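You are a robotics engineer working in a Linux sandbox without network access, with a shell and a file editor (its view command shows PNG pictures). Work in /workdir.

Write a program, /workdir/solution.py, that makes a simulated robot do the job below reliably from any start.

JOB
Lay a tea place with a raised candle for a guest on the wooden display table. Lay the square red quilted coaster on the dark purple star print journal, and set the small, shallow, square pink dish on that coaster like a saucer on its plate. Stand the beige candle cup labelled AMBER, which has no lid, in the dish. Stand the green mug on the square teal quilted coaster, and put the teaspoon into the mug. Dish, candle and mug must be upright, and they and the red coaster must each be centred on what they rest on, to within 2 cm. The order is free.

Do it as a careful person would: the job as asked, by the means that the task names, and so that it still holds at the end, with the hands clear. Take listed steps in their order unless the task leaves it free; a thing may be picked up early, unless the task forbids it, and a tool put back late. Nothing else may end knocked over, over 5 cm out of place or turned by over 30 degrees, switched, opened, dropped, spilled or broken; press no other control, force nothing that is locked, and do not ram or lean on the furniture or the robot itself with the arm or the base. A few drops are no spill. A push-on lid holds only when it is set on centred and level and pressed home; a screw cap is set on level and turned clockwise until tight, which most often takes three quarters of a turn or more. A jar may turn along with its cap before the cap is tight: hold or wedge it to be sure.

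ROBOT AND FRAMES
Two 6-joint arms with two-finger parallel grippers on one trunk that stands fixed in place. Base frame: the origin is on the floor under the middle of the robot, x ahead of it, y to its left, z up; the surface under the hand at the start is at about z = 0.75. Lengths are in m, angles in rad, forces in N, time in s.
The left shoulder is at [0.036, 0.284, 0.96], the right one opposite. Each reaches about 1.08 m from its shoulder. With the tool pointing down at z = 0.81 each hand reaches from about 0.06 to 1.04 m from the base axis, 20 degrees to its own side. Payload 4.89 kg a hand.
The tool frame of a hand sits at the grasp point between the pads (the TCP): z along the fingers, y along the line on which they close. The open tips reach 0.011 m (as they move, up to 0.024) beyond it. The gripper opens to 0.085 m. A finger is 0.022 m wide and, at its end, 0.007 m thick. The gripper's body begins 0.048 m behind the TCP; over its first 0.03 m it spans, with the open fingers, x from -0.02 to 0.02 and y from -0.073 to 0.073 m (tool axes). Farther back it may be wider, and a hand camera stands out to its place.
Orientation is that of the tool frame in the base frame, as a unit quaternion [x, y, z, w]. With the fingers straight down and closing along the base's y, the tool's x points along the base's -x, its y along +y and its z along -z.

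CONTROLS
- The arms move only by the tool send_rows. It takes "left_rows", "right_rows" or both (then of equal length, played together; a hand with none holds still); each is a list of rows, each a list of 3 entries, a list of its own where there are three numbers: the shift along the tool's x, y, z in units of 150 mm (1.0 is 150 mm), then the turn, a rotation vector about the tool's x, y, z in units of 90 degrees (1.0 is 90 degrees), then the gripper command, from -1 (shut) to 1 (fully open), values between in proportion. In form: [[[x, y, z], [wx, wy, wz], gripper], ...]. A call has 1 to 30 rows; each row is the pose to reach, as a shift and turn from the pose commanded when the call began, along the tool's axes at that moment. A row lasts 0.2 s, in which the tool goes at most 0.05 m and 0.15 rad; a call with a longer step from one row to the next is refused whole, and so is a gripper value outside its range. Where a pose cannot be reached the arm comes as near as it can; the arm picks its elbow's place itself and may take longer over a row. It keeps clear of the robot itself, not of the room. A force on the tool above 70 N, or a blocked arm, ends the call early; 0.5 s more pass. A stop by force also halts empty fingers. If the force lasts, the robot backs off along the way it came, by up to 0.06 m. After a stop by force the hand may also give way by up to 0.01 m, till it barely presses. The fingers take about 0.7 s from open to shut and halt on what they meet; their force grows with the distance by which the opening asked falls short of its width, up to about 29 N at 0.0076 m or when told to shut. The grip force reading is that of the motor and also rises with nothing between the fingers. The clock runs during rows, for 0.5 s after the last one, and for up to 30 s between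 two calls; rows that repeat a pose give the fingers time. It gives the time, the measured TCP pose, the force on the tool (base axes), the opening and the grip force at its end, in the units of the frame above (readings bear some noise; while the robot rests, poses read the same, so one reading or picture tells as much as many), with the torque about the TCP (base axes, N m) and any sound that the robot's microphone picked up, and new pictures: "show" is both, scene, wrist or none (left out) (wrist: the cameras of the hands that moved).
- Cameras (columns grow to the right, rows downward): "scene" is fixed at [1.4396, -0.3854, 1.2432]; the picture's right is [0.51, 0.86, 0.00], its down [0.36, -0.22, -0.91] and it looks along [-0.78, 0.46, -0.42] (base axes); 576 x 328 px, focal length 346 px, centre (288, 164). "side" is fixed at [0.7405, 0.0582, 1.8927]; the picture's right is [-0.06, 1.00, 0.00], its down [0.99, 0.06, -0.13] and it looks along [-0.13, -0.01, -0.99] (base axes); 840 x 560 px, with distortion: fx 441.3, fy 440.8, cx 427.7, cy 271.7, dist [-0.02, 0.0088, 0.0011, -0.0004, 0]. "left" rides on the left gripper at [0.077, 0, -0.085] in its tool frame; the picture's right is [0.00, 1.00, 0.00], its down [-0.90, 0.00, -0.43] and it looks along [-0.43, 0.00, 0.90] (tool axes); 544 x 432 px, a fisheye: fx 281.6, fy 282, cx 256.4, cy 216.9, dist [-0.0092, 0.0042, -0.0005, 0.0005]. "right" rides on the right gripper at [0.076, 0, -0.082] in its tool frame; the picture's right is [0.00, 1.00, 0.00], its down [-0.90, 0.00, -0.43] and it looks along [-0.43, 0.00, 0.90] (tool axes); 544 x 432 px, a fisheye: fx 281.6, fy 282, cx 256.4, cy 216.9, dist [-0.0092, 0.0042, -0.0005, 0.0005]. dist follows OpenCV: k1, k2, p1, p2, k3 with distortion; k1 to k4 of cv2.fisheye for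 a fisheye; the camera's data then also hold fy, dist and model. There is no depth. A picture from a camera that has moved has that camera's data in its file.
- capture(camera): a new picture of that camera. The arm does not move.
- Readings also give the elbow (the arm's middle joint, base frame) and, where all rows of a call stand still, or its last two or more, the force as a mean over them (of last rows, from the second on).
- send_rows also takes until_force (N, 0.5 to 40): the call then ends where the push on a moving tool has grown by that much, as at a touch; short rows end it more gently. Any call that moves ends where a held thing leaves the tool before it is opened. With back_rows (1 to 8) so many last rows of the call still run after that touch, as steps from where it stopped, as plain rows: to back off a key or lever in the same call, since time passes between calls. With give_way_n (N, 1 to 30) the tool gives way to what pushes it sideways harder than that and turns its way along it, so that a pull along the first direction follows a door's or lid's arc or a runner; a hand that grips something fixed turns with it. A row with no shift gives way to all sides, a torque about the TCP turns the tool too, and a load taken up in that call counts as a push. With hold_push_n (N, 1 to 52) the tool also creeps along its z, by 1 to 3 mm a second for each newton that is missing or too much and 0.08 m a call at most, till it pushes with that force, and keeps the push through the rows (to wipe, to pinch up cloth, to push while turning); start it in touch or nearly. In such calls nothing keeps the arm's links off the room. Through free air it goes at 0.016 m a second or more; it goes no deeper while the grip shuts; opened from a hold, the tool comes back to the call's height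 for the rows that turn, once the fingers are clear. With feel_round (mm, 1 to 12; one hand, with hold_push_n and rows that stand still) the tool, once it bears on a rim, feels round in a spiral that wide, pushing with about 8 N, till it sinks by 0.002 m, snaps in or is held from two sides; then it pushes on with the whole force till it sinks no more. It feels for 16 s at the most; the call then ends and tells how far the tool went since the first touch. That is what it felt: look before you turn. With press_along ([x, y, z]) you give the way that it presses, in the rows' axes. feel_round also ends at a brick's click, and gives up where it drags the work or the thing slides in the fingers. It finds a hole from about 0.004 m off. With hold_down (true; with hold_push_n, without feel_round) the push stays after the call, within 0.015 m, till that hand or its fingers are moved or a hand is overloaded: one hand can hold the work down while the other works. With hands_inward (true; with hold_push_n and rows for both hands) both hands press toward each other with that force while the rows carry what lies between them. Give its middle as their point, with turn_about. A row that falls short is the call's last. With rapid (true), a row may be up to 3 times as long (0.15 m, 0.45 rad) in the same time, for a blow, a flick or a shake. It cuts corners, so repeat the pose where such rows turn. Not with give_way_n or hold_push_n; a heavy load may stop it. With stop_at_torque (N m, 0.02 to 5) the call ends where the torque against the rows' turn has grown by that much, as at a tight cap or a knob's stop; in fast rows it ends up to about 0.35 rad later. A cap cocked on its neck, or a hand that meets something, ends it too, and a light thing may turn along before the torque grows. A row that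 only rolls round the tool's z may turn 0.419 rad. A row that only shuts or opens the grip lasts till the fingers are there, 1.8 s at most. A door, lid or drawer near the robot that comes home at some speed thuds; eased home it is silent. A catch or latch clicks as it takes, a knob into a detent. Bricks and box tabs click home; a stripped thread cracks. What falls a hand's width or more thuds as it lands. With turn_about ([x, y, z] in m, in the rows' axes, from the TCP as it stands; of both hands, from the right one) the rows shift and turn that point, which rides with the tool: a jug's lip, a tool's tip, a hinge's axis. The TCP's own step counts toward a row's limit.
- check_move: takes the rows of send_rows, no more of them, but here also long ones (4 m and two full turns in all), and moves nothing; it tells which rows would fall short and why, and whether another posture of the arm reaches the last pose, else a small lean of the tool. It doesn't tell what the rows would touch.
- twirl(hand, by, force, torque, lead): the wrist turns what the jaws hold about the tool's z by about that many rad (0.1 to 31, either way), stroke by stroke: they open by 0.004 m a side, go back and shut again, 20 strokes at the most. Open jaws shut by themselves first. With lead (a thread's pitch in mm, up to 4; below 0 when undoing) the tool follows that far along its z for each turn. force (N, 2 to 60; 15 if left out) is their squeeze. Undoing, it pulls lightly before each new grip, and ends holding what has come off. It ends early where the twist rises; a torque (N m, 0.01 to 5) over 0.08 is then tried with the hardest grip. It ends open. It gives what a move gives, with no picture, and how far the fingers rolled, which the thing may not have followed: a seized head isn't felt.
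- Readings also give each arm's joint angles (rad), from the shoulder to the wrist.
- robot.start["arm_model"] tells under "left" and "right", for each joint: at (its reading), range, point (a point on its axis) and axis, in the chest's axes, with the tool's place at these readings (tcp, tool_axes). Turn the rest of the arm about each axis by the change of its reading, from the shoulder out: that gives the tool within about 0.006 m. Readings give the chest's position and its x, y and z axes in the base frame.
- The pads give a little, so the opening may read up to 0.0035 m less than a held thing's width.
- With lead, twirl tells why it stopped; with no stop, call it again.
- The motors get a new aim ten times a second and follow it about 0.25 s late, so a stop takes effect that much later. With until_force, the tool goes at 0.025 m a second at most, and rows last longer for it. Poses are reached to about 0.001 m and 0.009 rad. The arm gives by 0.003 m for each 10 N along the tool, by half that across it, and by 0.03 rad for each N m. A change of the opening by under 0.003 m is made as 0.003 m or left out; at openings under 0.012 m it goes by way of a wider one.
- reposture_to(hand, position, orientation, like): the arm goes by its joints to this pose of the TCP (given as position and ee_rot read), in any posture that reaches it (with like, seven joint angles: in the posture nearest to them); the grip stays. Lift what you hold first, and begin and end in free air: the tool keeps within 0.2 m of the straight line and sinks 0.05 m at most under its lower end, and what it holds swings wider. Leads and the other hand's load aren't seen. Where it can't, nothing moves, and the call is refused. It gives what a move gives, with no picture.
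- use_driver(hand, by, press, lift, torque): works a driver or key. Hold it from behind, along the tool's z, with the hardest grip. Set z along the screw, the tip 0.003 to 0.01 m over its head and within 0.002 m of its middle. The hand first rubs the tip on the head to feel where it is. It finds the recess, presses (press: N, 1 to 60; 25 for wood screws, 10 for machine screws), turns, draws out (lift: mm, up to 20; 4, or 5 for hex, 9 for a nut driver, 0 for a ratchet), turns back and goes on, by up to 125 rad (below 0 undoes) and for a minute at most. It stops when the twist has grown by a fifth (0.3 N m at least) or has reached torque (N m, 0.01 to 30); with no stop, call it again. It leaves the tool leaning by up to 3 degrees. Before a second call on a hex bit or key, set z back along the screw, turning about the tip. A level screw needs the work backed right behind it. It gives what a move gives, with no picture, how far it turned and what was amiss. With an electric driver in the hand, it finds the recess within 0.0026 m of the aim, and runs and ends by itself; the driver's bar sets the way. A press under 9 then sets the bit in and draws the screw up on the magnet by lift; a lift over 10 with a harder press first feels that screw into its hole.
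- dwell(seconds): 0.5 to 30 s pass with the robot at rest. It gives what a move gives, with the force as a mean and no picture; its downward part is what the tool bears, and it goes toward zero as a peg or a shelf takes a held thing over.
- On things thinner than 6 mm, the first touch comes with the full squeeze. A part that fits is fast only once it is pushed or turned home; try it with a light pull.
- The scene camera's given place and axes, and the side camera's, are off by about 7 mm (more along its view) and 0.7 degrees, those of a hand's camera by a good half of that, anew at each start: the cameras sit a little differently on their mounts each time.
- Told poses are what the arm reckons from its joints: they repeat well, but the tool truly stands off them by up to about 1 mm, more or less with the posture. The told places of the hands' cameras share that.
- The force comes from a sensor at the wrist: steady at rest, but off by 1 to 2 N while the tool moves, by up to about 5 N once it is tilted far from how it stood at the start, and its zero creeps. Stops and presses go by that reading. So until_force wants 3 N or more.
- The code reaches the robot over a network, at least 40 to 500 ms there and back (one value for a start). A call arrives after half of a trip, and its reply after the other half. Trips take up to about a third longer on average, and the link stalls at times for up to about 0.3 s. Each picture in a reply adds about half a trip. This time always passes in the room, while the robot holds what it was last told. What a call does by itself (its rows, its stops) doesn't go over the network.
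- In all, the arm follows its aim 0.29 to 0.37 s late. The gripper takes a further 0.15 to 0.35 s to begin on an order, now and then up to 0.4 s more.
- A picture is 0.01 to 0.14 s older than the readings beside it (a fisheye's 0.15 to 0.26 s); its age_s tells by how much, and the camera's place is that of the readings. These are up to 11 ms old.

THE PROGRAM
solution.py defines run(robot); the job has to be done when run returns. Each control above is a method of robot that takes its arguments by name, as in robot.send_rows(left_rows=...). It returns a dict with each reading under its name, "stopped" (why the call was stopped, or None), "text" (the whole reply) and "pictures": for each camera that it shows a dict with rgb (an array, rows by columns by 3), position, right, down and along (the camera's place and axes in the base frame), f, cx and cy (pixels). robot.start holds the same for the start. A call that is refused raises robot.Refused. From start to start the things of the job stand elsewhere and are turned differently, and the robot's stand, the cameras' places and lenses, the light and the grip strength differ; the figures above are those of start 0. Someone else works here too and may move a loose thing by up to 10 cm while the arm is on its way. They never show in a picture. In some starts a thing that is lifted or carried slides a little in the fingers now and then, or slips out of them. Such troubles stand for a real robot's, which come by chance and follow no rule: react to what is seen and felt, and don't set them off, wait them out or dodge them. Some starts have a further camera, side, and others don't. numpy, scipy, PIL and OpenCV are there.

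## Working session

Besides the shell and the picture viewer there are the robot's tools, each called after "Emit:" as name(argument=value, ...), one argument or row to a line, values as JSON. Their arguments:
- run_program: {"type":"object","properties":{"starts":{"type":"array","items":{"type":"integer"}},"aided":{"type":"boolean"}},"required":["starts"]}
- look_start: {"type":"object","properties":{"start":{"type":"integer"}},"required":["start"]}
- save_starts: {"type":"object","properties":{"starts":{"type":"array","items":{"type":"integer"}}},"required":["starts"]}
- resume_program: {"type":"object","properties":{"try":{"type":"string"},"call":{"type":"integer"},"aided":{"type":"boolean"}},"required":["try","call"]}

Start 0 reads:
time: 0.0
left_position: [0.5232, 0.2013, 1.1644]
left_ee_rot: [0.0, 1.0, 0.0, 0.0]
left_force: [0.0, 0.0, 0.0]
left_torque: [0.0, 0.0, 0.0]
left_width: 0.0851
left_grip_force: 0.1
left_joint angles: [0.176, 0.007, 0.0, 1.508, 1.515, 1.571, 0.176]
left_elbow: [0.0621, 0.4131, 1.3848]
right_position: [0.5196, -0.2098, 1.0767]
right_ee_rot: [0.0, 1.0, 0.0, 0.0]
right_force: [0.0, 0.0, 0.0]
right_torque: [0.0, 0.0, 0.0]
right_width: 0.0851
right_grip_force: 0.0
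right_joint angles: [0.161, 0.002, 0.0, 1.738, 1.742, 1.571, 0.161]
right_elbow: [0.06, -0.413, 1.385]
chest position: [-0.0001, 0.0001, 0.9601]
chest axes: [[1.0, -0.0002, 0.0], [0.0002, 1.0, 0.0], [0.0, 0.0, 1.0]]
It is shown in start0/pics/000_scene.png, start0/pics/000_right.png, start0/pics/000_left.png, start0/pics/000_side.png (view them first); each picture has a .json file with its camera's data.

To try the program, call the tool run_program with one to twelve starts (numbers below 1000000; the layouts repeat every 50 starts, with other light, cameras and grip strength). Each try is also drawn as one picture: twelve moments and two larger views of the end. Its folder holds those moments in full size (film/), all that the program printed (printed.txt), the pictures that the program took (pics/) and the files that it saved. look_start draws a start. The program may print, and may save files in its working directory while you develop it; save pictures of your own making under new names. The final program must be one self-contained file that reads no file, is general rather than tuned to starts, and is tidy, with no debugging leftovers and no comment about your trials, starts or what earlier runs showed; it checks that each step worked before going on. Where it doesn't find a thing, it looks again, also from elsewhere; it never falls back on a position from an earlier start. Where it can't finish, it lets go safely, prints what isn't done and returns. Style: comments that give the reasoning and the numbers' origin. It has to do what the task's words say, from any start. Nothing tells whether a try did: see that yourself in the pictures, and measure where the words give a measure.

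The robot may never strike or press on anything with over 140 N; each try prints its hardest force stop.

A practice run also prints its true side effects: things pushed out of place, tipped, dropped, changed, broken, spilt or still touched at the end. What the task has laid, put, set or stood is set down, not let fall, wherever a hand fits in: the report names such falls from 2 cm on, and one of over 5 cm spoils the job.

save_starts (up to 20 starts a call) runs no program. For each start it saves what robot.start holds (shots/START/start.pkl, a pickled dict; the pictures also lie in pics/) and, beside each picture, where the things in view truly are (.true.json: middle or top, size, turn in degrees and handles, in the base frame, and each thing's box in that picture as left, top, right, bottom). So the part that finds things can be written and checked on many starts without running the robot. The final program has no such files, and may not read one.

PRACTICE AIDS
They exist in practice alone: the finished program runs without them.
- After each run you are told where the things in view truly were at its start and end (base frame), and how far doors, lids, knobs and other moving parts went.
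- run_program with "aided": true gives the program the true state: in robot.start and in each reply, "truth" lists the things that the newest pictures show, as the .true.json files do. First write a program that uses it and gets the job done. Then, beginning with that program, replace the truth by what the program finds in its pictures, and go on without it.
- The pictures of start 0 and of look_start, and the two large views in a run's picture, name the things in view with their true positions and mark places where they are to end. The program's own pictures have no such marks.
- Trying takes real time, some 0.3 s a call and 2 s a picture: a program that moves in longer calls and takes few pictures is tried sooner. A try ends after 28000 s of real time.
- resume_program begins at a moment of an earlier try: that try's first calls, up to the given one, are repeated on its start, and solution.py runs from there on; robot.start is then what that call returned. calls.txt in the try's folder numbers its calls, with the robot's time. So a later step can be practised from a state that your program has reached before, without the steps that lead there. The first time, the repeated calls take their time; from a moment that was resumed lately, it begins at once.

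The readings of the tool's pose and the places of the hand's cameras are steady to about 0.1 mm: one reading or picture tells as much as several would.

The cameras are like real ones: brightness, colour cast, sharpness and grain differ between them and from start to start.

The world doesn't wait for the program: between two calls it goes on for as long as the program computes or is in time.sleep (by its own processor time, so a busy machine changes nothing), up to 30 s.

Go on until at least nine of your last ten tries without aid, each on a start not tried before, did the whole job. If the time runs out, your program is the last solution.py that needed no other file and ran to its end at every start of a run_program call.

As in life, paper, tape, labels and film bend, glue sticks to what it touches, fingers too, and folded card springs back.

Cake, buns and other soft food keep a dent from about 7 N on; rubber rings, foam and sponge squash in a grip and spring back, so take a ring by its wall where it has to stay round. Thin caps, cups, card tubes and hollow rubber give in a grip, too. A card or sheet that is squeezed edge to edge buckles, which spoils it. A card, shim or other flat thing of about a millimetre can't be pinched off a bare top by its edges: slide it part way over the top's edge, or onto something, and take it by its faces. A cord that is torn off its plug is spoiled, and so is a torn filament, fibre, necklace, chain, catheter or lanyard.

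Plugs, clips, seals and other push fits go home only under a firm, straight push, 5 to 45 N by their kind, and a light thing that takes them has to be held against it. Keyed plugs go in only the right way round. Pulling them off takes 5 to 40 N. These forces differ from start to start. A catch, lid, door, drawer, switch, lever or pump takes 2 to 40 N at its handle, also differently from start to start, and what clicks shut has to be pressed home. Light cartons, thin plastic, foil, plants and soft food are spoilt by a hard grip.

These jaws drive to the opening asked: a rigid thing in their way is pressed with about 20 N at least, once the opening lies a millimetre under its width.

```bash
cd /workdir; ls -laR . | head -50; cat start0/pics/*.json; nproc; free -g; python3 -V; pip list 2>/dev/null
```

```text
.:
total 16
drwxr-xr-x  4 agent agent 4096 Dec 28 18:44 .
drwxr-xr-x 22 root  root  4096 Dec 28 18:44 ..
drwxr-xr-x  2 agent agent 4096 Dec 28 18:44 pics
drwxr-xr-x  3 agent agent 4096 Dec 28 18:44 start0

./pics:
total 8
drwxr-xr-x 2 agent agent 4096 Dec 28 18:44 .
drwxr-xr-x 4 agent agent 4096 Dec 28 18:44 ..

./start0:
total 12
drwxr-xr-x 3 agent agent 4096 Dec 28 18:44 .
drwxr-xr-x 4 agent agent 4096 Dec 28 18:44 ..
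drwxr-xr-x 2 agent agent 4096 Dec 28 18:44 pics

./start0/pics:
total 1708
drwxr-xr-x 2 agent agent   4096 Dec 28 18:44 .
drwxr-xr-x 3 agent agent   4096 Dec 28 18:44 ..
-rw-r--r-- 1 agent agent    271 Jan  1  1970 000_left.json
-rw-r--r-- 1 agent agent 340294 Jan  1  1970 000_left.png
-rw-r--r-- 1 agent agent    272 Jan  1  1970 000_right.json
-rw-r--r-- 1 agent agent 316668 Jan  1  1970 000_right.png
-rw-r--r-- 1 agent agent    195 Jan  1  1970 000_scene.json
-rw-r--r-- 1 agent agent 344031 Jan  1  1970 000_scene.png
-rw-r--r-- 1 agent agent    275 Jan  1  1970 000_side.json
-rw-r--r-- 1 agent agent 714060 Jan  1  1970 000_side.png
{"position": [0.447, 0.2005, 1.2489], "right": [0.0012, 1.0, 0.0013], "down": [0.9029, -0.0017, 0.4299], "along": [0.4299, 0.0007, -0.9029], "f": 281.6, "cx": 256.4, "cy": 216.9, "fy": 282.0, "dist": [-0.0092, 0.0042, -0.0005, 0.0005], "model": "fisheye", "age_s": 0.257}{"position": [0.4437, -0.2099, 1.1591], "right": [0.0015, 1.0, 0.002], "down": [0.9026, -0.0022, 0.4303], "along": [0.4303, 0.0011, -0.9026], "f": 281.6, "cx": 256.4, "cy": 216.9, "fy": 282.0, "dist": [-0.0092, 0.0042, -0.0005, 0.0005], "model": "fisheye", "age_s": 0.192}{"position": [1.4396, -0.3854, 1.2432], "right": [0.5101, 0.8601, 0.0], "down": [0.3647, -0.2163, -0.9057], "along": [-0.779, 0.462, -0.424], "f": 345.5, "cx": 288.0, "cy": 164.0, "age_s": 0.021}{"position": [0.7405, 0.0582, 1.8927], "right": [-0.0589, 0.9983, 0.0], "down": [0.9902, 0.0585, -0.1271], "along": [-0.1269, -0.0075, -0.9919], "f": 441.3, "cx": 427.7, "cy": 271.7, "fy": 440.8, "dist": [-0.02, 0.0088, 0.0011, -0.0004, 0], "model": "radial", "age_s": 0.035}2
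               total        used        free      shared  buff/cache   available
Mem:               3           0           3           0           0           3
Swap:              0           0           0
Python 3.13.15
```

View /workdir/start0/pics/000_scene.png

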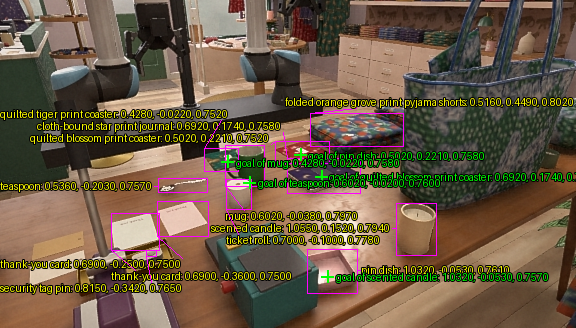

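View /workdir/start0/pics/000_side.png

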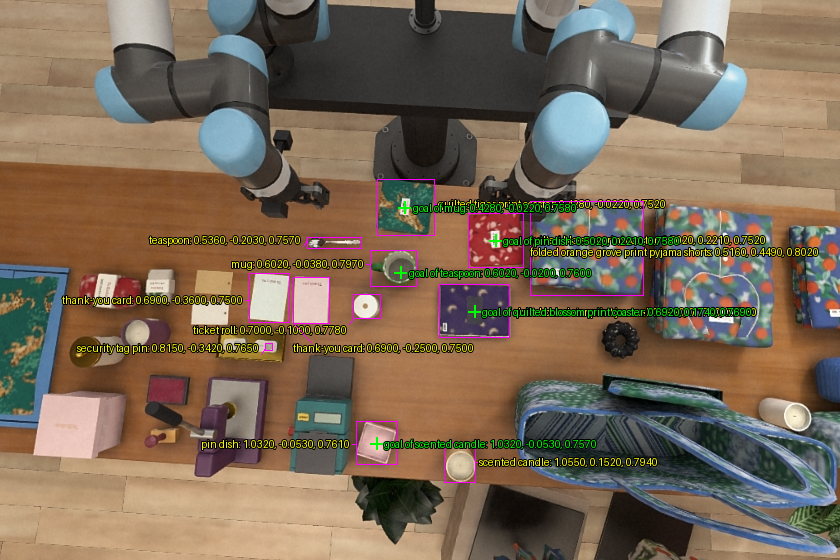

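View /workdir/start0/pics/000_left.png

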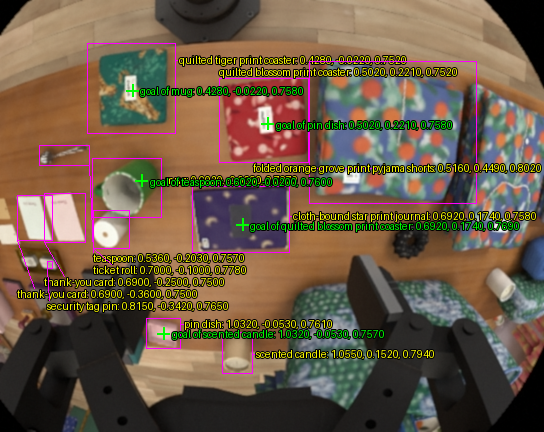

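View /workdir/start0/pics/000_right.png

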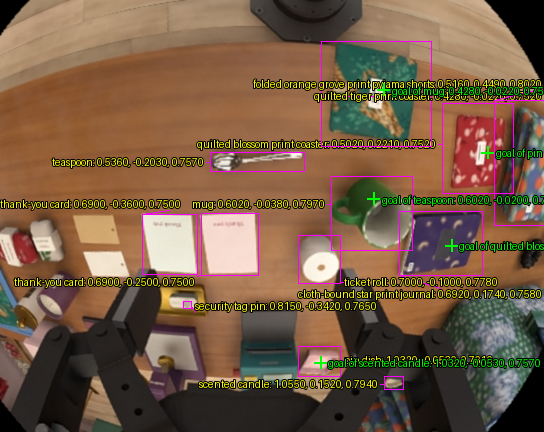

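Emit:
save_starts(
  starts=[0,1,2,3,4,5,6,7,8,9,10,11,12,13,14,15,16,17,18,19],
)

```text
shots/0: start.pkl, pics/000_scene.true.json, pics/000_right.true.json, pics/000_left.true.json, pics/000_side.true.json
shots/1: start.pkl, pics/000_scene.true.json, pics/000_right.true.json, pics/000_left.true.json, pics/000_side.true.json
shots/2: start.pkl, pics/000_scene.true.json, pics/000_right.true.json, pics/000_left.true.json, pics/000_side.true.json
shots/3: start.pkl, pics/000_scene.true.json, pics/000_right.true.json, pics/000_left.true.json, pics/000_side.true.json
shots/4: start.pkl, pics/000_scene.true.json, pics/000_right.true.json, pics/000_left.true.json, pics/000_side.true.json
shots/5: start.pkl, pics/000_scene.true.json, pics/000_right.true.json, pics/000_left.true.json, pics/000_side.true.json
shots/6: start.pkl, pics/000_scene.true.json, pics/000_right.true.json, pics/000_left.true.json, pics/000_side.true.json
shots/7: start.pkl, pics/000_scene.true.json, pics/000_right.true.json, pics/000_left.true.json, pics/000_side.true.json
shots/8: start.pkl, pics/000_scene.true.json, pics/000_right.true.json, pics/000_left.true.json, pics/000_side.true.json
shots/9: start.pkl, pics/000_scene.true.json, pics/000_right.true.json, pics/000_left.true.json, pics/000_side.true.json
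shots/10: start.pkl, pics/000_scene.true.json, pics/000_right.true.json, pics/000_left.true.json, pics/000_side.true.json
shots/11: start.pkl, pics/000_scene.true.json, pics/000_right.true.json, pics/000_left.true.json, pics/000_side.true.json
shots/12: start.pkl, pics/000_scene.true.json, pics/000_right.true.json, pics/000_left.true.json, pics/000_side.true.json
shots/13: start.pkl, pics/000_scene.true.json, pics/000_right.true.json, pics/000_left.true.json, pics/000_side.true.json
shots/14: start.pkl, pics/000_scene.true.json, pics/000_right.true.json, pics/000_left.true.json, pics/000_side.true.json
shots/15: start.pkl, pics/000_scene.true.json, pics/000_right.true.json, pics/000_left.true.json, pics/000_side.true.json
shots/16: start.pkl, pics/000_scene.true.json, pics/000_right.true.json, pics/000_left.true.json, pics/000_side.true.json
shots/17: start.pkl, pics/000_scene.true.json, pics/000_right.true.json, pics/000_left.true.json, pics/000_side.true.json
shots/18: start.pkl, pics/000_scene.true.json, pics/000_right.true.json, pics/000_left.true.json, pics/000_side.true.json
shots/19: start.pkl, pics/000_scene.true.json, pics/000_right.true.json, pics/000_left.true.json, pics/000_side.true.json
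```

```bash
cd /workdir; ls shots shots/0 shots/0/pics; cat shots/0/pics/*side*.true.json; python3 -c "
import numpy, scipy, cv2, PIL; print(numpy.__version__, scipy.__version__, cv2.__version__, PIL.__version__)"; python3 -c "import torch"; python3 -c "import sklearn"; python3 -c "import matplotlib"; which gcc g++ cc clang; df -h /workdir /tmp
```

```text
shots:
0
1
10
11
12
13
14
15
16
17
18
19
2
3
4
5
6
7
8
9

shots/0:
pics
start.pkl

shots/0/pics:
000_left.json
000_left.png
000_left.true.json
000_right.json
000_right.png
000_right.true.json
000_scene.json
000_scene.png
000_scene.true.json
000_side.json
000_side.png
000_side.true.json
{"time_s": 0.0, "things": [{"name": "quilted blossom print coaster", "centre": [0.502, 0.221, 0.752], "size": [0.14, 0.14, 0.005], "yaw": 6.0, "tilt": 0, "foot_top_z": [0.75, 0.755], "box": [468, 213, 523, 267]}, {"name": "cloth-bound star print journal", "centre": [0.692, 0.174, 0.758], "size": [0.13, 0.18, 0.016], "yaw": 2.0, "tilt": 0, "foot_top_z": [0.75, 0.766], "box": [439, 284, 509, 337]}, {"name": "pin dish", "centre": [1.032, -0.053, 0.761], "size": [0.08, 0.08, 0.022], "yaw": -14.0, "tilt": 0, "foot_top_z": [0.75, 0.772], "box": [356, 421, 397, 464]}, {"name": "scented candle", "centre": [1.055, 0.152, 0.794], "size": [0.068, 0.068, 0.088], "yaw": 128.0, "tilt": 0, "foot_top_z": [0.75, 0.838], "box": [444, 442, 475, 482]}, {"name": "mug", "centre": [0.602, -0.038, 0.797], "size": [0.116, 0.078, 0.095], "yaw": -90.0, "tilt": 0, "foot_top_z": [0.75, 0.845], "handles": [[0.602, -0.092, 0.805]], "box": [370, 250, 416, 286]}, {"name": "quilted tiger print coaster", "centre": [0.428, -0.022, 0.752], "size": [0.14, 0.14, 0.005], "yaw": -3.0, "tilt": 0, "foot_top_z": [0.75, 0.755], "box": [377, 179, 434, 235]}, {"name": "teaspoon", "centre":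 [0.536, -0.203, 0.757], "size": [0.14, 0.029, 0.014], "yaw": -86.0, "tilt": 0, "foot_top_z": [0.75, 0.764], "handles": [[0.534, -0.184, 0.757]], "box": [307, 237, 361, 248]}, {"name": "ticket roll", "centre": [0.7, -0.1, 0.778], "size": [0.06, 0.06, 0.056], "yaw": -90.0, "tilt": 0, "foot_top_z": [0.75, 0.806], "box": [353, 294, 380, 318]}, {"name": "thank-you card", "centre": [0.69, -0.25, 0.75], "size": [0.09, 0.12, 0.001], "yaw": -88.0, "tilt": 0, "foot_top_z": [0.75, 0.751], "box": [293, 277, 329, 323]}, {"name": "thank-you card", "centre": [0.69, -0.36, 0.75], "size": [0.09, 0.12, 0.001], "yaw": -92.0, "tilt": 0, "foot_top_z": [0.75, 0.751], "box": [249, 273, 289, 322]}, {"name": "folded orange grove print pyjama shorts", "centre": [0.516, 0.449, 0.802], "size": [0.269, 0.214, 0.021], "yaw": -92.0, "tilt": 0, "foot_top_z": [0.792, 0.813], "box": [530, 201, 643, 295]}, {"name": "security tag pin", "centre": [0.815, -0.342, 0.765], "size": [0.018, 0.018, 0.013], "yaw": -90.0, "tilt": 0, "foot_top_z": [0.758, 0.771], "box": [265, 343, 272, 350]}]}2.3.5 1.16.1 4.12.0 12.3.0
Filesystem      Size  Used Avail Use% Mounted on
/dev/vda        252G  1.5G   80G   2% /
/dev/vda        252G  1.5G   80G   2% /Traceback (most recent call last):
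  File "<string>", line 1, in <module>
    import torch
ModuleNotFoundError: No module named 'torch'
Traceback (most recent call last):
  File "<string>", line 1, in <module>
    import sklearn
ModuleNotFoundError: No module named 'sklearn'
Traceback (most recent call last):
  File "<string>", line 1, in <module>
    import matplotlib
ModuleNotFoundError: No module named 'matplotlib'
which: no gcc in (/usr/local/sbin:/usr/local/bin:/usr/sbin:/usr/bin:/sbin:/bin)
which: no g++ in (/usr/local/sbin:/usr/local/bin:/usr/sbin:/usr/bin:/sbin:/bin)
which: no cc in (/usr/local/sbin:/usr/local/bin:/usr/sbin:/usr/bin:/sbin:/bin)
which: no clang in (/usr/local/sbin:/usr/local/bin:/usr/sbin:/usr/bin:/sbin:/bin)
```

Emit:
save_starts(
  starts=[20,21,22,23,24,25,26,27,28,29,30,31,32,33,34,35,36,37,38,39],
)

```text
shots/20: start.pkl, pics/000_scene.true.json, pics/000_right.true.json, pics/000_left.true.json, pics/000_side.true.json
shots/21: start.pkl, pics/000_scene.true.json, pics/000_right.true.json, pics/000_left.true.json, pics/000_side.true.json
shots/22: start.pkl, pics/000_scene.true.json, pics/000_right.true.json, pics/000_left.true.json, pics/000_side.true.json
shots/23: start.pkl, pics/000_scene.true.json, pics/000_right.true.json, pics/000_left.true.json, pics/000_side.true.json
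shots/24: start.pkl, pics/000_scene.true.json, pics/000_right.true.json, pics/000_left.true.json, pics/000_side.true.json
shots/25: start.pkl, pics/000_scene.true.json, pics/000_right.true.json, pics/000_left.true.json, pics/000_side.true.json
shots/26: start.pkl, pics/000_scene.true.json, pics/000_right.true.json, pics/000_left.true.json, pics/000_side.true.json
shots/27: start.pkl, pics/000_scene.true.json, pics/000_right.true.json, pics/000_left.true.json, pics/000_side.true.json
shots/28: start.pkl, pics/000_scene.true.json, pics/000_right.true.json, pics/000_left.true.json, pics/000_side.true.json
shots/29: start.pkl, pics/000_scene.true.json, pics/000_right.true.json, pics/000_left.true.json, pics/000_side.true.json
shots/30: start.pkl, pics/000_scene.true.json, pics/000_right.true.json, pics/000_left.true.json, pics/000_side.true.json
shots/31: start.pkl, pics/000_scene.true.json, pics/000_right.true.json, pics/000_left.true.json, pics/000_side.true.json
shots/32: start.pkl, pics/000_scene.true.json, pics/000_right.true.json, pics/000_left.true.json, pics/000_side.true.json
shots/33: start.pkl, pics/000_scene.true.json, pics/000_right.true.json, pics/000_left.true.json, pics/000_side.true.json
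shots/34: start.pkl, pics/000_scene.true.json, pics/000_right.true.json, pics/000_left.true.json, pics/000_side.true.json
shots/35: start.pkl, pics/000_scene.true.json, pics/000_right.true.json, pics/000_left.true.json, pics/000_side.true.json
shots/36: start.pkl, pics/000_scene.true.json, pics/000_right.true.json, pics/000_left.true.json, pics/000_side.true.json
shots/37: start.pkl, pics/000_scene.true.json, pics/000_right.true.json, pics/000_left.true.json, pics/000_side.true.json
shots/38: start.pkl, pics/000_scene.true.json, pics/000_right.true.json, pics/000_left.true.json, pics/000_side.true.json
shots/39: start.pkl, pics/000_scene.true.json, pics/000_right.true.json, pics/000_left.true.json, pics/000_side.true.json
```

```bash
cd /workdir; python3 -c "
import pickle,pprint
s=pickle.load(open('shots/0/start.pkl','rb'))
for k,v in s.items():
    if k=='pictures':
        for c,p in v.items(): print(c,{a:(b if a!='rgb' else b.shape) for a,b in p.items()})
    else: print(k,':',v)
"
```

```text
stopped : None
text : time: 0.0
left_position: [0.5232, 0.2013, 1.1644]
left_ee_rot: [0.0, 1.0, 0.0, 0.0]
left_force: [0.0, 0.0, 0.0]
left_torque: [0.0, 0.0, 0.0]
left_width: 0.0851
left_grip_force: 0.1
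left_joint angles: [0.176, 0.007, 0.0, 1.508, 1.515, 1.571, 0.176]
left_elbow: [0.0621, 0.4131, 1.3848]
right_position: [0.5196, -0.2098, 1.0767]
right_ee_rot: [0.0, 1.0, 0.0, 0.0]
right_force: [0.0, 0.0, 0.0]
right_torque: [0.0, 0.0, 0.0]
right_width: 0.0851
right_grip_force: 0.0
right_joint angles: [0.161, 0.002, 0.0, 1.738, 1.742, 1.571, 0.161]
right_elbow: [0.06, -0.413, 1.385]
chest position: [-0.0001, 0.0001, 0.9601]
chest axes: [[1.0, -0.0002, 0.0], [0.0002, 1.0, 0.0], [0.0, 0.0, 1.0]]
time : 0.0
left_position : [0.5232, 0.2013, 1.1644]
left_ee_rot : [0.0, 1.0, 0.0, 0.0]
left_force : [0.0, 0.0, 0.0]
left_torque : [0.0, 0.0, 0.0]
left_width : 0.0851
left_grip_force : 0.1
left_joint angles : [0.176, 0.007, 0.0, 1.508, 1.515, 1.571, 0.176]
left_elbow : [0.0621, 0.4131, 1.3848]
right_position : [0.5196, -0.2098, 1.0767]
right_ee_rot : [0.0, 1.0, 0.0, 0.0]
right_force : [0.0, 0.0, 0.0]
right_torque : [0.0, 0.0, 0.0]
right_width : 0.0851
right_grip_force : 0.0
right_joint angles : [0.161, 0.002, 0.0, 1.738, 1.742, 1.571, 0.161]
right_elbow : [0.06, -0.413, 1.385]
chest position : [-0.0001, 0.0001, 0.9601]
chest axes : [[1.0, -0.0002, 0.0], [0.0002, 1.0, 0.0], [0.0, 0.0, 1.0]]
scene {'position': array([ 1.4396, -0.3854,  1.2432]), 'right': array([0.5101, 0.8601, 0.    ]), 'down': array([ 0.3647, -0.2163, -0.9057]), 'along': array([-0.779,  0.462, -0.424]), 'f': 345.5, 'cx': 288.0, 'cy': 164.0, 'age_s': 0.021, 'rgb': (328, 576, 3)}
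right {'position': array([ 0.4437, -0.2099,  1.1591]), 'right': array([0.0015, 1.    , 0.002 ]), 'down': array([ 0.9026, -0.0022,  0.4303]), 'along': array([ 0.4303,  0.0011, -0.9026]), 'f': 281.6, 'cx': 256.4, 'cy': 216.9, 'fy': 282.0, 'dist': array([-0.0092,  0.0042, -0.0005,  0.0005]), 'model': 'fisheye', 'age_s': 0.192, 'rgb': (432, 544, 3)}
left {'position': array([0.447 , 0.2005, 1.2489]), 'right': array([0.0012, 1.    , 0.0013]), 'down': array([ 0.9029, -0.0017,  0.4299]), 'along': array([ 4.299e-01,  7.000e-04, -9.029e-01]), 'f': 281.6, 'cx': 256.4, 'cy': 216.9, 'fy': 282.0, 'dist': array([-0.0092,  0.0042, -0.0005,  0.0005]), 'model': 'fisheye', 'age_s': 0.257, 'rgb': (432, 544, 3)}
side {'position': array([0.7405, 0.0582, 1.8927]), 'right': array([-0.0589,  0.9983,  0.    ]), 'down': array([ 0.9902,  0.0585, -0.1271]), 'along': array([-0.1269, -0.0075, -0.9919]), 'f': 441.3, 'cx': 427.7, 'cy': 271.7, 'fy': 440.8, 'dist': array([-0.02  ,  0.0088,  0.0011, -0.0004,  0.    ]), 'model': 'radial', 'age_s': 0.035, 'rgb': (560, 840, 3)}
arm_model : {'left': {'at': [0.17628, 0.00716, 0.0, 1.50884, 1.51547, 1.5708, 0.17593], 'range': [[-2.96706, 2.96706], [-1.65806, 1.95477], [0.0, 0.0], [0.03491, 2.86234], [-1.15192, 4.76475], [-2.96706, 2.96706], [-3.05433, 3.05433]], 'point': [[0.06, 0.42, 0.0], [0.0358, 0.2841, 0.0], [0.0358, 0.2841, 0.0], [0.0618, 0.4126, 0.425], [0.4471, 0.3439, 0.4465], [0.4248, 0.2189, 0.4465], [0.5232, 0.2014, 0.3464]], 'axis': [[0.0, 0.0, -1.0], [0.1754, 0.9845, 0.0], [0.0, 0.0, 0.0], [0.1754, 0.9845, 0.0], [-0.1754, -0.9845, 0.0], [0.9845, -0.1754, -0.0004], [0.0004, -0.0001, 1.0]], 'slides': [False, False, False, False, False, False, False], 'tcp': [0.5232, 0.2014, 0.2044], 'tool_axes': [[-1.0, 0.0004, 0.0004], [0.0004, 1.0, 0.0001], [-0.0004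, 0.0001, -1.0]]}, 'right': {'at': [0.16005, 0.00192, 0.0, 1.73887, 1.74114, 1.5701, 0.1604], 'range': [[-2.96706, 2.96706], [-1.65806, 1.95477], [0.0, 0.0], [0.03491, 2.86234], [-1.15192, 4.76475], [-2.96706, 2.96706], [-3.05433, 3.05433]], 'point': [[0.06, -0.42, 0.0], [0.038, -0.2838, 0.0], [0.038, -0.2838, 0.0], [0.0597, -0.413, 0.425], [0.4411, -0.3514, 0.3587], [0.4208, -0.226, 0.3587], [0.5196, -0.21, 0.2588]], 'axis': [[0.0, 0.0, 1.0], [-0.1594, 0.9872, 0.0], [0.0, 0.0, 0.0], [-0.1594, 0.9872, 0.0], [0.1594, -0.9872, 0.0], [-0.9872, -0.1594, -0.0005], [0.0004, 0.0007, -1.0]], 'slides': [False, False, False, False, False, False, False], 'tcp': [0.5196, -0.2099, 0.1167], 'tool_axes': [[-1.0, 0.0003, -0.0004], [0.0003, 1.0, 0.0007], [0.0004, 0.0007, -1.0]]}}
```

```bash
cd /workdir; mkdir -p dev view; cat > dev/common.py <<'E'
import pickle, json, glob, os, numpy as np, cv2
def load(n):
    return pickle.load(open(f'/workdir/shots/{n}/start.pkl','rb'))
def truth(n):
    out={}
    for f in sorted(glob.glob(f'/workdir/shots/{n}/pics/*.true.json')):
        for t in json.load(open(f))['things']:
            out.setdefault(t['name'],t)
    return out
def montage(ims, cols, path):
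    h=max(i.shape[0] for i in ims); w=max(i.shape[1] for i in ims)
    rows=(len(ims)+cols-1)//cols
    M=np.zeros((rows*h,cols*w,3),np.uint8)
    for k,i in enumerate(ims):
        if i.ndim==2: i=np.dstack([i]*3)
        r,c=divmod(k,cols); M[r*h:r*h+i.shape[0],c*w:c*w+i.shape[1]]=i
    cv2.imwrite(path,M[:,:,::-1])
def label(im,t,org=(5,20),s=0.7):
    im=np.ascontiguousarray(im).copy()
    cv2.putText(im,str(t),org,0,s,(0,0,0),4); cv2.putText(im,str(t),org,0,s,(255,255,0),1)
    return im
E
cd dev; python3 -c "
from common import *
K=['quilted blossom print coaster','cloth-bound star print journal','pin dish','scented candle','mug','quilted tiger print coaster','teaspoon']
names=set()
for n in range(40):
    s=load(n);t=truth(n); names|=set(t)
    print(n,'side' in s['pictures'], ' | '.join('%.2f %5.2f %4d'%(t[k]['centre'][0],t[k]['centre'][1],t[k]['yaw']) if k in t else '--' for k in K))
print(names)
for k in K: print(k,{(tuple(truth(n)[k]['size']),tuple(truth(n)[k]['foot_top_z']),truth(n)[k]['tilt']) for n in range(40) if k in truth(n)})
for n in range(40):
    s=load(n); print(n,s['left_position'],s['right_position'],s['left_ee_rot'],s['chest position'],s['pictures']['scene']['position'],s['pictures'].get('side',{}).get('position'))
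"
```

```text
0 True 0.50  0.22    6 | 0.69  0.17    2 | 1.03 -0.05  -14 | 1.05  0.15  128 | 0.60 -0.04  -90 | 0.43 -0.02   -3 | 0.54 -0.20  -86
1 True 0.51  0.19 -142 | 0.72  0.19  -90 | 0.86 -0.03  -23 | 0.90  0.14 -107 | 0.65 -0.04  -90 | 0.52  0.00  -90 | 0.61 -0.27   93
2 True 0.50  0.19  -90 | 0.74  0.17  149 | 0.97 -0.04 -165 | 1.03  0.10 -132 | 0.66 -0.14  -90 | 0.48  0.00 -165 | 0.50 -0.29 -121
3 True 0.46  0.17    5 | 0.67  0.20 -107 | 0.92 -0.02  156 | 1.01  0.11   44 | 0.70  0.00  -90 | 0.47  0.00  -90 | 0.60 -0.26  -83
4 True 0.41  0.14 -118 | 0.62  0.13   82 | 0.95 -0.02 -108 | 0.84  0.07  108 | 0.68 -0.05  -90 | 0.44 -0.12  145 | 0.36 -0.27 -154
5 True 0.34  0.19  -25 | 0.56  0.17 -167 | 0.77 -0.02 -115 | 0.95  0.10   67 | 0.58 -0.02  -90 | 0.37  0.00  -90 | 0.43 -0.21 -105
6 True 0.47  0.19    8 | 0.70  0.19 -124 | 0.88 -0.05  -61 | 0.95  0.15  -17 | 0.73 -0.02  -90 | 0.52 -0.03  -87 | 0.50 -0.23 -104
7 True 0.43  0.28   90 | 0.72  0.21  176 | 0.92  0.06  -19 | 0.99  0.22  -26 | 0.61 -0.03  -90 | 0.45  0.03  -42 | 0.51 -0.18  179
8 True 0.42  0.12  180 | 0.64  0.12   87 | 0.85 -0.06  177 | 0.80  0.12  167 | 0.56 -0.13  -90 | 0.42 -0.05  -90 | 0.44 -0.27  167
9 True 0.53  0.24 -118 | 0.79  0.18   87 | 0.90  0.03  -10 | 0.96  0.15  173 | 0.67 -0.04  -90 | 0.52  0.05  -90 | 0.65 -0.21 -102
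10 True 0.47  0.25  -38 | 0.67  0.23  -16 | 0.88  0.07  139 | 0.89  0.23  -96 | 0.68  0.03  -90 | 0.50 -0.02  -13 | 0.44 -0.28  113
11 True 0.42  0.10    5 | 0.70  0.14  174 | 1.04 -0.03   18 | 0.86  0.10  110 | 0.60 -0.04  -90 | 0.46 -0.07  -97 | 0.56 -0.24   31
12 True 0.43  0.16  -65 | 0.67  0.19  -90 | 0.86 -0.05    9 | 1.06  0.14  174 | 0.76  0.01  -90 | 0.49 -0.06   50 | 0.43 -0.32    6
13 True 0.48  0.14   91 | 0.69  0.16  -85 | 0.95 -0.10  -72 | 1.01  0.08 -108 | 0.61 -0.13  -90 | 0.43 -0.12   -3 | 0.55 -0.34 -178
14 True 0.47  0.20   -5 | 0.70  0.21   72 | 0.99 -0.01 -115 | 0.96  0.18 -157 | 0.65 -0.08  -90 | 0.51  0.01   90 | 0.43 -0.29   88
15 True 0.43  0.13  168 | 0.67  0.15 -105 | 0.84 -0.07   11 | 1.05  0.07   30 | 0.73 -0.04  -90 | 0.53 -0.04  -90 | 0.55 -0.35   21
16 True 0.42  0.14 -107 | 0.64  0.12  -75 | 0.85 -0.04 -130 | 0.86  0.10  -77 | 0.56 -0.11  -90 | 0.42 -0.05  -90 | 0.45 -0.24 -142
17 True 0.45  0.19  -90 | 0.66  0.17  -18 | 0.97 -0.04   74 | 1.00  0.12 -176 | 0.68 -0.02  -90 | 0.50 -0.11 -117 | 0.43 -0.36  -30
18 True 0.40  0.17 -176 | 0.62  0.17  105 | 0.84  0.02  148 | 0.94  0.14   33 | 0.64  0.01  -90 | 0.41 -0.04  163 | 0.47 -0.20   49
19 True 0.32  0.25  -68 | 0.52  0.24  -90 | 0.85  0.01   77 | 0.89  0.15  178 | 0.58  0.06  -90 | 0.33  0.03   72 | 0.36 -0.24  -85
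20 True 0.43  0.17   87 | 0.70  0.08   95 | 0.88 -0.07 -155 | 0.98  0.13  -88 | 0.59 -0.12  -90 | 0.44 -0.06  101 | 0.57 -0.29  104
21 True 0.49  0.16   93 | 0.67  0.15  -91 | 0.73  0.02  -77 | 0.83  0.15  -38 | 0.62  0.01  -90 | 0.46 -0.09   85 | 0.53 -0.30   74
22 True 0.45  0.19  -90 | 0.69  0.20  178 | 0.85 -0.03 -114 | 1.04  0.13  -91 | 0.69  0.01  -90 | 0.42  0.02   -4 | 0.53 -0.18  124
23 True 0.45  0.19  -90 | 0.65  0.21  -81 | 0.94 -0.04  -11 | 1.05  0.10  -78 | 0.75  0.00  -90 | 0.44 -0.01    5 | 0.57 -0.15   15
24 True 0.35  0.19  -90 | 0.59  0.19  168 | 0.80 -0.04  -74 | 0.97  0.10  -89 | 0.50 -0.03  -90 | 0.37  0.00  -90 | 0.32 -0.18  129
25 True 0.45  0.19  -90 | 0.67  0.19  -90 | 0.85 -0.05   93 | 1.04  0.11  -25 | 0.74  0.02  -90 | 0.52  0.03    9 | 0.49 -0.23   45
26 True 0.30  0.24  -90 | 0.48  0.24   -9 | 0.91  0.00   26 | 0.61  0.15   75 | 0.40 -0.12  -90 | 0.34  0.04  176 | 0.46 -0.28   85
27 True 0.44  0.21  -14 | 0.69  0.17 -176 | 1.00 -0.02 -150 | 1.07  0.11   40 | 0.82 -0.04  -90 | 0.43  0.02  -88 | 0.44 -0.23 -143
28 True 0.45  0.19  -90 | 0.69  0.17  -20 | 0.83 -0.03 -157 | 0.95  0.10 -172 | 0.60 -0.04  -90 | 0.42 -0.02   -3 | 0.50 -0.31 -108
29 True 0.42  0.17   12 | 0.62  0.19  -90 | 0.98 -0.04  -87 | 0.88  0.15  116 | 0.58  0.00  -90 | 0.37 -0.01  -93 | 0.39 -0.19   82
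30 True 0.45  0.14  -90 | 0.67  0.14  -90 | 0.87 -0.03  -91 | 0.83  0.11   94 | 0.73 -0.03  -90 | 0.50 -0.02 -169 | 0.44 -0.36  -64
31 True 0.45  0.15  -79 | 0.68  0.12   41 | 0.93 -0.07  -92 | 1.01  0.09   94 | 0.60 -0.09  -90 | 0.47 -0.05  -90 | 0.54 -0.27 -144
32 True 0.43  0.25  139 | 0.65  0.20   93 | 0.87  0.03   -5 | 0.90  0.17 -146 | 0.62  0.06  -90 | 0.45 -0.01  132 | 0.41 -0.26 -119
33 True 0.48  0.22   92 | 0.73  0.20  -84 | 1.01 -0.04  -96 | 0.95  0.16  173 | 0.71  0.01  -90 | 0.54  0.02  -16 | 0.54 -0.24 -130
34 True 0.34  0.12  -10 | 0.56  0.13    5 | 0.83 -0.04  -78 | 0.93  0.12   84 | 0.49 -0.04  -90 | 0.28 -0.19 -177 | 0.48 -0.23    7
35 True 0.43  0.15  -17 | 0.66  0.08  -86 | 0.90 -0.09  174 | 0.92  0.11 -135 | 0.61 -0.14  -90 | 0.47 -0.05  -90 | 0.46 -0.31  141
36 True 0.34  0.30  -66 | 0.57  0.27 -160 | 0.97  0.05  -80 | 0.85  0.23    2 | 0.50 -0.03  -90 | 0.37  0.10  -90 | 0.40 -0.29   26
37 True 0.38  0.22  179 | 0.62  0.16 -120 | 0.84  0.04  111 | 0.84  0.22    8 | 0.56 -0.03  -90 | 0.40  0.05 -163 | 0.46 -0.31 -103
38 True 0.42  0.21  107 | 0.66  0.16    9 | 0.84 -0.01  -43 | 0.90  0.14  -48 | 0.51 -0.22  -90 | 0.47  0.01   -5 | 0.43 -0.37  148
39 True 0.44  0.20  150 | 0.70  0.18 -170 | 0.99 -0.01  -23 | 0.90  0.14   81 | 0.68  0.00  -90 | 0.47  0.00  -90 | 0.50 -0.13  -17
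{'ticket roll', 'ticket printer print key', 'folded orange grove print pyjama shorts', 'quilted tiger print coaster', 'scented candle', 'pin dish', 'quilted tiger print clutch', 'quilted blossom print coaster', 'security tag', 'brass tag tray', 'teaspoon', 'embossing press lever', 'quilted tiger print tote bag', 'thank-you card', 'gift tag', 'mug', 'security tag pin', 'cloth-bound star print journal', 'star print scrunchie'}
quilted blossom print coaster {((0.14, 0.14, 0.005), (0.75, 0.755), 0)}
cloth-bound star print journal {((0.13, 0.18, 0.016), (0.75, 0.766), 0)}
pin dish {((0.08, 0.08, 0.022), (0.75, 0.772), 0)}
scented candle {((0.068, 0.068, 0.088), (0.75, 0.838), 0)}
mug {((0.116, 0.078, 0.095), (0.75, 0.845), 0)}
quilted tiger print coaster {((0.14, 0.14, 0.005), (0.75, 0.755), 0)}
teaspoon {((0.14, 0.029, 0.014), (0.75, 0.764), 0)}
0 [0.5232, 0.2013, 1.1644] [0.5196, -0.2098, 1.0767] [0.0, 1.0, 0.0, 0.0] [-0.0001, 0.0001, 0.9601] [ 1.4396 -0.3854  1.2432] [0.7405 0.0582 1.8927]
1 [0.531, 0.18, 1.0977] [0.5161, -0.2189, 1.1598] [0.0, 1.0, 0.0, 0.0] [0.0001, -0.0, 0.9599] [1.765  0.0802 1.3031] [ 0.5129 -0.1372  1.8161]
2 [0.6847, 0.2843, 1.061] [0.4933, -0.2656, 1.1591] [0.0, 1.0, 0.0, 0.001] [0.0001, 0.0, 0.96] [ 1.4599 -0.2714  1.3147] [0.8833 0.1646 1.8203]
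3 [0.5206, 0.2079, 1.12] [0.5009, -0.2511, 1.1608] [0.0, 1.0, 0.0, 0.0] [-0.0001, 0.0, 0.9601] [ 1.5172 -0.0576  1.1487] [ 0.7587 -0.2858  1.8179]
4 [0.5774, 0.2821, 1.0769] [0.5621, -0.2313, 1.0565] [0.0, 1.0, 0.0, 0.0] [0.0001, 0.0001, 0.9599] [ 1.2908 -0.4689  1.312 ] [0.3228 0.1421 1.8191]
5 [0.61, 0.2429, 1.0743] [0.5395, -0.1522, 1.151] [0.0, 1.0, 0.0, -0.001] [-0.0004, -0.0002, 0.96] [ 1.373  -0.3286  1.2113] [0.3475 0.0404 1.8698]
6 [0.6526, 0.2198, 1.0681] [0.5364, -0.161, 1.1061] [0.001, 1.0, 0.0, 0.0] [0.0, 0.0, 0.9598] [ 1.2984 -0.435   1.2675] [0.683  0.0781 1.826 ]
7 [0.5799, 0.3034, 1.1063] [0.538, -0.1597, 1.1489] [0.0, 1.0, 0.0, 0.0] [-0.0, -0.0001, 0.9599] [ 1.4331 -0.215   1.1936] [0.8021 0.1473 1.8451]
8 [0.5752, 0.2129, 1.0697] [0.5039, -0.2454, 1.086] [0.0, 1.0, 0.0, 0.0] [-0.0, -0.0001, 0.9601] [0.1893 0.6786 1.276 ] [0.3711 0.0515 2.1563]
9 [0.6231, 0.3527, 1.1367] [0.5406, -0.1486, 1.1551] [-0.001, 1.0, 0.0, 0.0] [0.0002, 0.0001, 0.9599] [ 1.4485 -0.1471  1.175 ] [0.5675 0.0243 1.8209]
10 [0.5114, 0.3126, 1.1053] [0.6355, -0.2556, 1.1046] [0.0, 1.0, 0.0, 0.0] [-0.0001, -0.0, 0.9599] [ 1.3669 -0.3473  1.2124] [ 0.2472 -0.1052  1.7895]
11 [0.596, 0.2304, 1.0599] [0.58, -0.1893, 1.0675] [0.0, 1.0, 0.0, 0.0] [-0.0002, -0.0, 0.96] [1.507  0.0018 1.3219] [ 0.2624 -0.0064  1.83  ]
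12 [0.4916, 0.2697, 1.1423] [0.5341, -0.1699, 1.088] [-0.001, 1.0, 0.001, 0.001] [-0.0001, 0.0, 0.96] [1.5488 0.1094 1.1674] [ 0.9449 -0.2061  2.2079]
13 [0.5366, 0.1589, 1.1043] [0.6523, -0.4139, 1.0735] [-0.001, 1.0, -0.001, 0.0] [0.0, -0.0001, 0.9599] [0.2932 0.7185 1.246 ] [ 0.451  -0.2535  1.8507]
14 [0.6414, 0.2865, 1.0604] [0.628, -0.3099, 1.0889] [0.0, 1.0, 0.0, 0.0] [0.0, 0.0, 0.9599] [ 1.4874 -0.119   1.2771] [0.6599 0.0561 1.873 ]
15 [0.5902, 0.2351, 1.0674] [0.6688, -0.2627, 1.0808] [0.001, 1.0, 0.0, 0.0] [-0.0001, 0.0001, 0.96] [ 1.4243 -0.5266  1.2606] [0.5741 0.0642 1.9004]
16 [0.5359, 0.1622, 1.1392] [0.5256, -0.1958, 1.1013] [0.001, 1.0, 0.0, 0.001] [-0.0001, -0.0001, 0.96] [ 1.3298 -0.1859  1.2686] [0.2978 0.0263 1.7899]
17 [0.5256, 0.1956, 1.1634] [0.5299, -0.1826, 1.1317] [0.0, 1.0, 0.0, 0.0] [-0.0001, -0.0001, 0.9598] [ 1.687  -0.6366  1.3754] [ 0.9243 -0.0234  1.8477]
18 [0.5072, 0.2386, 1.1117] [0.5798, -0.2315, 1.0708] [0.0, 1.0, 0.0, 0.0] [-0.0, -0.0001, 0.9601] [ 1.6388 -0.4995  1.3419] [ 0.7876 -0.0026  1.826 ]
19 [0.5431, 0.3031, 1.1148] [0.4641, -0.0994, 1.1652] [0.0, 1.0, 0.0, 0.0] [0.0, -0.0, 0.9601] [ 1.2524 -0.4375  1.2266] [0.2887 0.2336 2.1984]
20 [0.5789, 0.2358, 1.1137] [0.6566, -0.3502, 1.0765] [-0.001, 1.0, -0.001, -0.001] [-0.0002, -0.0001, 0.9601] [ 1.3032 -0.5318  1.3254] [ 0.2518 -0.1808  1.8102]
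21 [0.5095, 0.2334, 1.0915] [0.6311, -0.2951, 1.0977] [0.0, 1.0, 0.0, 0.0] [0.0002, -0.0001, 0.9599] [0.2263 0.6351 1.2854] [0.7382 0.0153 1.7745]
22 [0.6448, 0.3797, 1.0673] [0.5202, -0.2093, 1.1585] [0.0, 1.0, 0.0, 0.001] [0.0002, 0.0, 0.9598] [ 1.4933 -0.1217  1.1709] [ 0.3095 -0.1002  1.8046]
23 [0.6268, 0.2859, 1.1167] [0.5734, -0.1852, 1.0927] [0.0, 1.0, 0.0, 0.0] [0.0, -0.0001, 0.9601] [ 1.4444 -0.2719  1.2379] [ 0.6448 -0.0268  1.8715]
24 [0.5715, 0.2097, 1.1552] [0.5831, -0.2782, 1.0578] [0.0, 1.0, 0.0, 0.0] [0.0003, -0.0002, 0.9601] [ 1.2792 -0.5233  1.2023] [ 0.3368 -0.0343  1.866 ]
25 [0.4817, 0.2871, 1.1105] [0.5949, -0.1651, 1.0945] [0.0, 1.0, 0.0, 0.0] [-0.0001, 0.0001, 0.9601] [ 1.4215 -0.4415  1.2018] [0.5769 0.0134 1.8847]
26 [0.5462, 0.2738, 1.1103] [0.5397, -0.1515, 1.0685] [0.0, 1.0, 0.0, 0.0] [0.0001, -0.0, 0.9601] [ 1.5055 -0.7911  1.2435] [0.337  0.1222 1.8933]
27 [0.507, 0.239, 1.1654] [0.5853, -0.1665, 1.0676] [0.0, 1.0, 0.0, 0.0] [-0.0002, 0.0001, 0.9599] [ 1.5503 -0.1935  1.1719] [0.571  0.0309 1.905 ]
28 [0.5681, 0.1906, 1.1081] [0.6749, -0.3245, 1.0641] [0.001, 1.0, 0.0, 0.0] [0.0002, -0.0, 0.96] [1.4569 0.0131 1.093 ] [0.432  0.1183 1.8263]
29 [0.5223, 0.2875, 1.1575] [0.538, -0.1577, 1.0937] [0.0, 1.0, 0.0, 0.0] [-0.0002, -0.0002, 0.9601] [ 1.7726 -0.2168  1.3683] [0.3495 0.0377 2.2341]
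30 [0.5336, 0.1713, 1.0723] [0.5937, -0.2728, 1.1477] [0.0, 1.0, 0.0, 0.0] [0.0001, 0.0002, 0.96] [ 1.3696 -0.2928  1.242 ] [ 0.5995 -0.0649  1.8418]
31 [0.6555, 0.3117, 1.0629] [0.5563, -0.2924, 1.0742] [0.0, 1.0, 0.0, 0.0] [-0.0001, -0.0001, 0.96] [0.24   0.7804 1.171 ] [0.6316 0.265  1.8203]
32 [0.5768, 0.3091, 1.0744] [0.5358, -0.1642, 1.1496] [0.0, 1.0, 0.0, 0.0] [0.0003, -0.0, 0.9601] [ 1.3979 -0.2367  1.1957] [ 0.3177 -0.0051  1.8304]
33 [0.5705, 0.2693, 1.1521] [0.6396, -0.1905, 1.0747] [0.0, 1.0, 0.0, 0.0] [-0.0001, -0.0, 0.9601] [ 1.4292 -0.319   1.2937] [0.2916 0.0548 1.7951]
34 [0.5384, 0.1551, 1.1089] [0.5562, -0.2691, 1.1375] [0.0, 1.0, 0.0, 0.0] [0.0001, -0.0, 0.9601] [ 1.6859 -0.0994  1.4759] [ 0.2552 -0.2072  1.8536]
35 [0.5459, 0.1253, 1.067] [0.57, -0.2965, 1.121] [0.001, 1.0, 0.0, 0.0] [0.0, -0.0001, 0.96] [ 1.3191 -0.486   1.2434] [ 0.514  -0.1852  1.8532]
36 [0.5826, 0.3962, 1.1428] [0.5458, -0.1265, 1.1301] [0.0, 1.0, 0.0, 0.0] [-0.0001, 0.0001, 0.96] [1.4637 0.121  1.2704] [0.4849 0.2318 1.9022]
37 [0.5309, 0.2802, 1.0879] [0.5149, -0.2214, 1.1197] [0.0, 1.0, 0.0, 0.0] [0.0001, 0.0001, 0.96] [ 1.3146 -0.3472  1.2186] [ 0.2411 -0.139   1.8114]
38 [0.5484, 0.2591, 1.0883] [0.6139, -0.288, 1.1201] [0.001, 1.0, 0.0, 0.0] [-0.0002, 0.0, 0.9601] [1.4276 0.0394 1.2604] [0.7439 0.0832 1.8583]
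39 [0.5163, 0.2188, 1.083] [0.5841, -0.147, 1.0632] [0.001, 1.0, 0.0, 0.001] [-0.0003, 0.0, 0.9599] [1.5124 0.1312 1.1783] [ 0.884  -0.0098  1.8468]
```

```bash
cd /workdir/dev; python3 -c "
from common import *
for g in range(4):
    montage([label(load(n)['pictures']['side']['rgb'],n) for n in range(g*4,g*4+4)],2,f'../view/side{g}.png')
montage([label(load(n)['pictures']['scene']['rgb'],n) for n in range(12)],3,f'../view/scene0.png')
"
```

```text
(no output)
```

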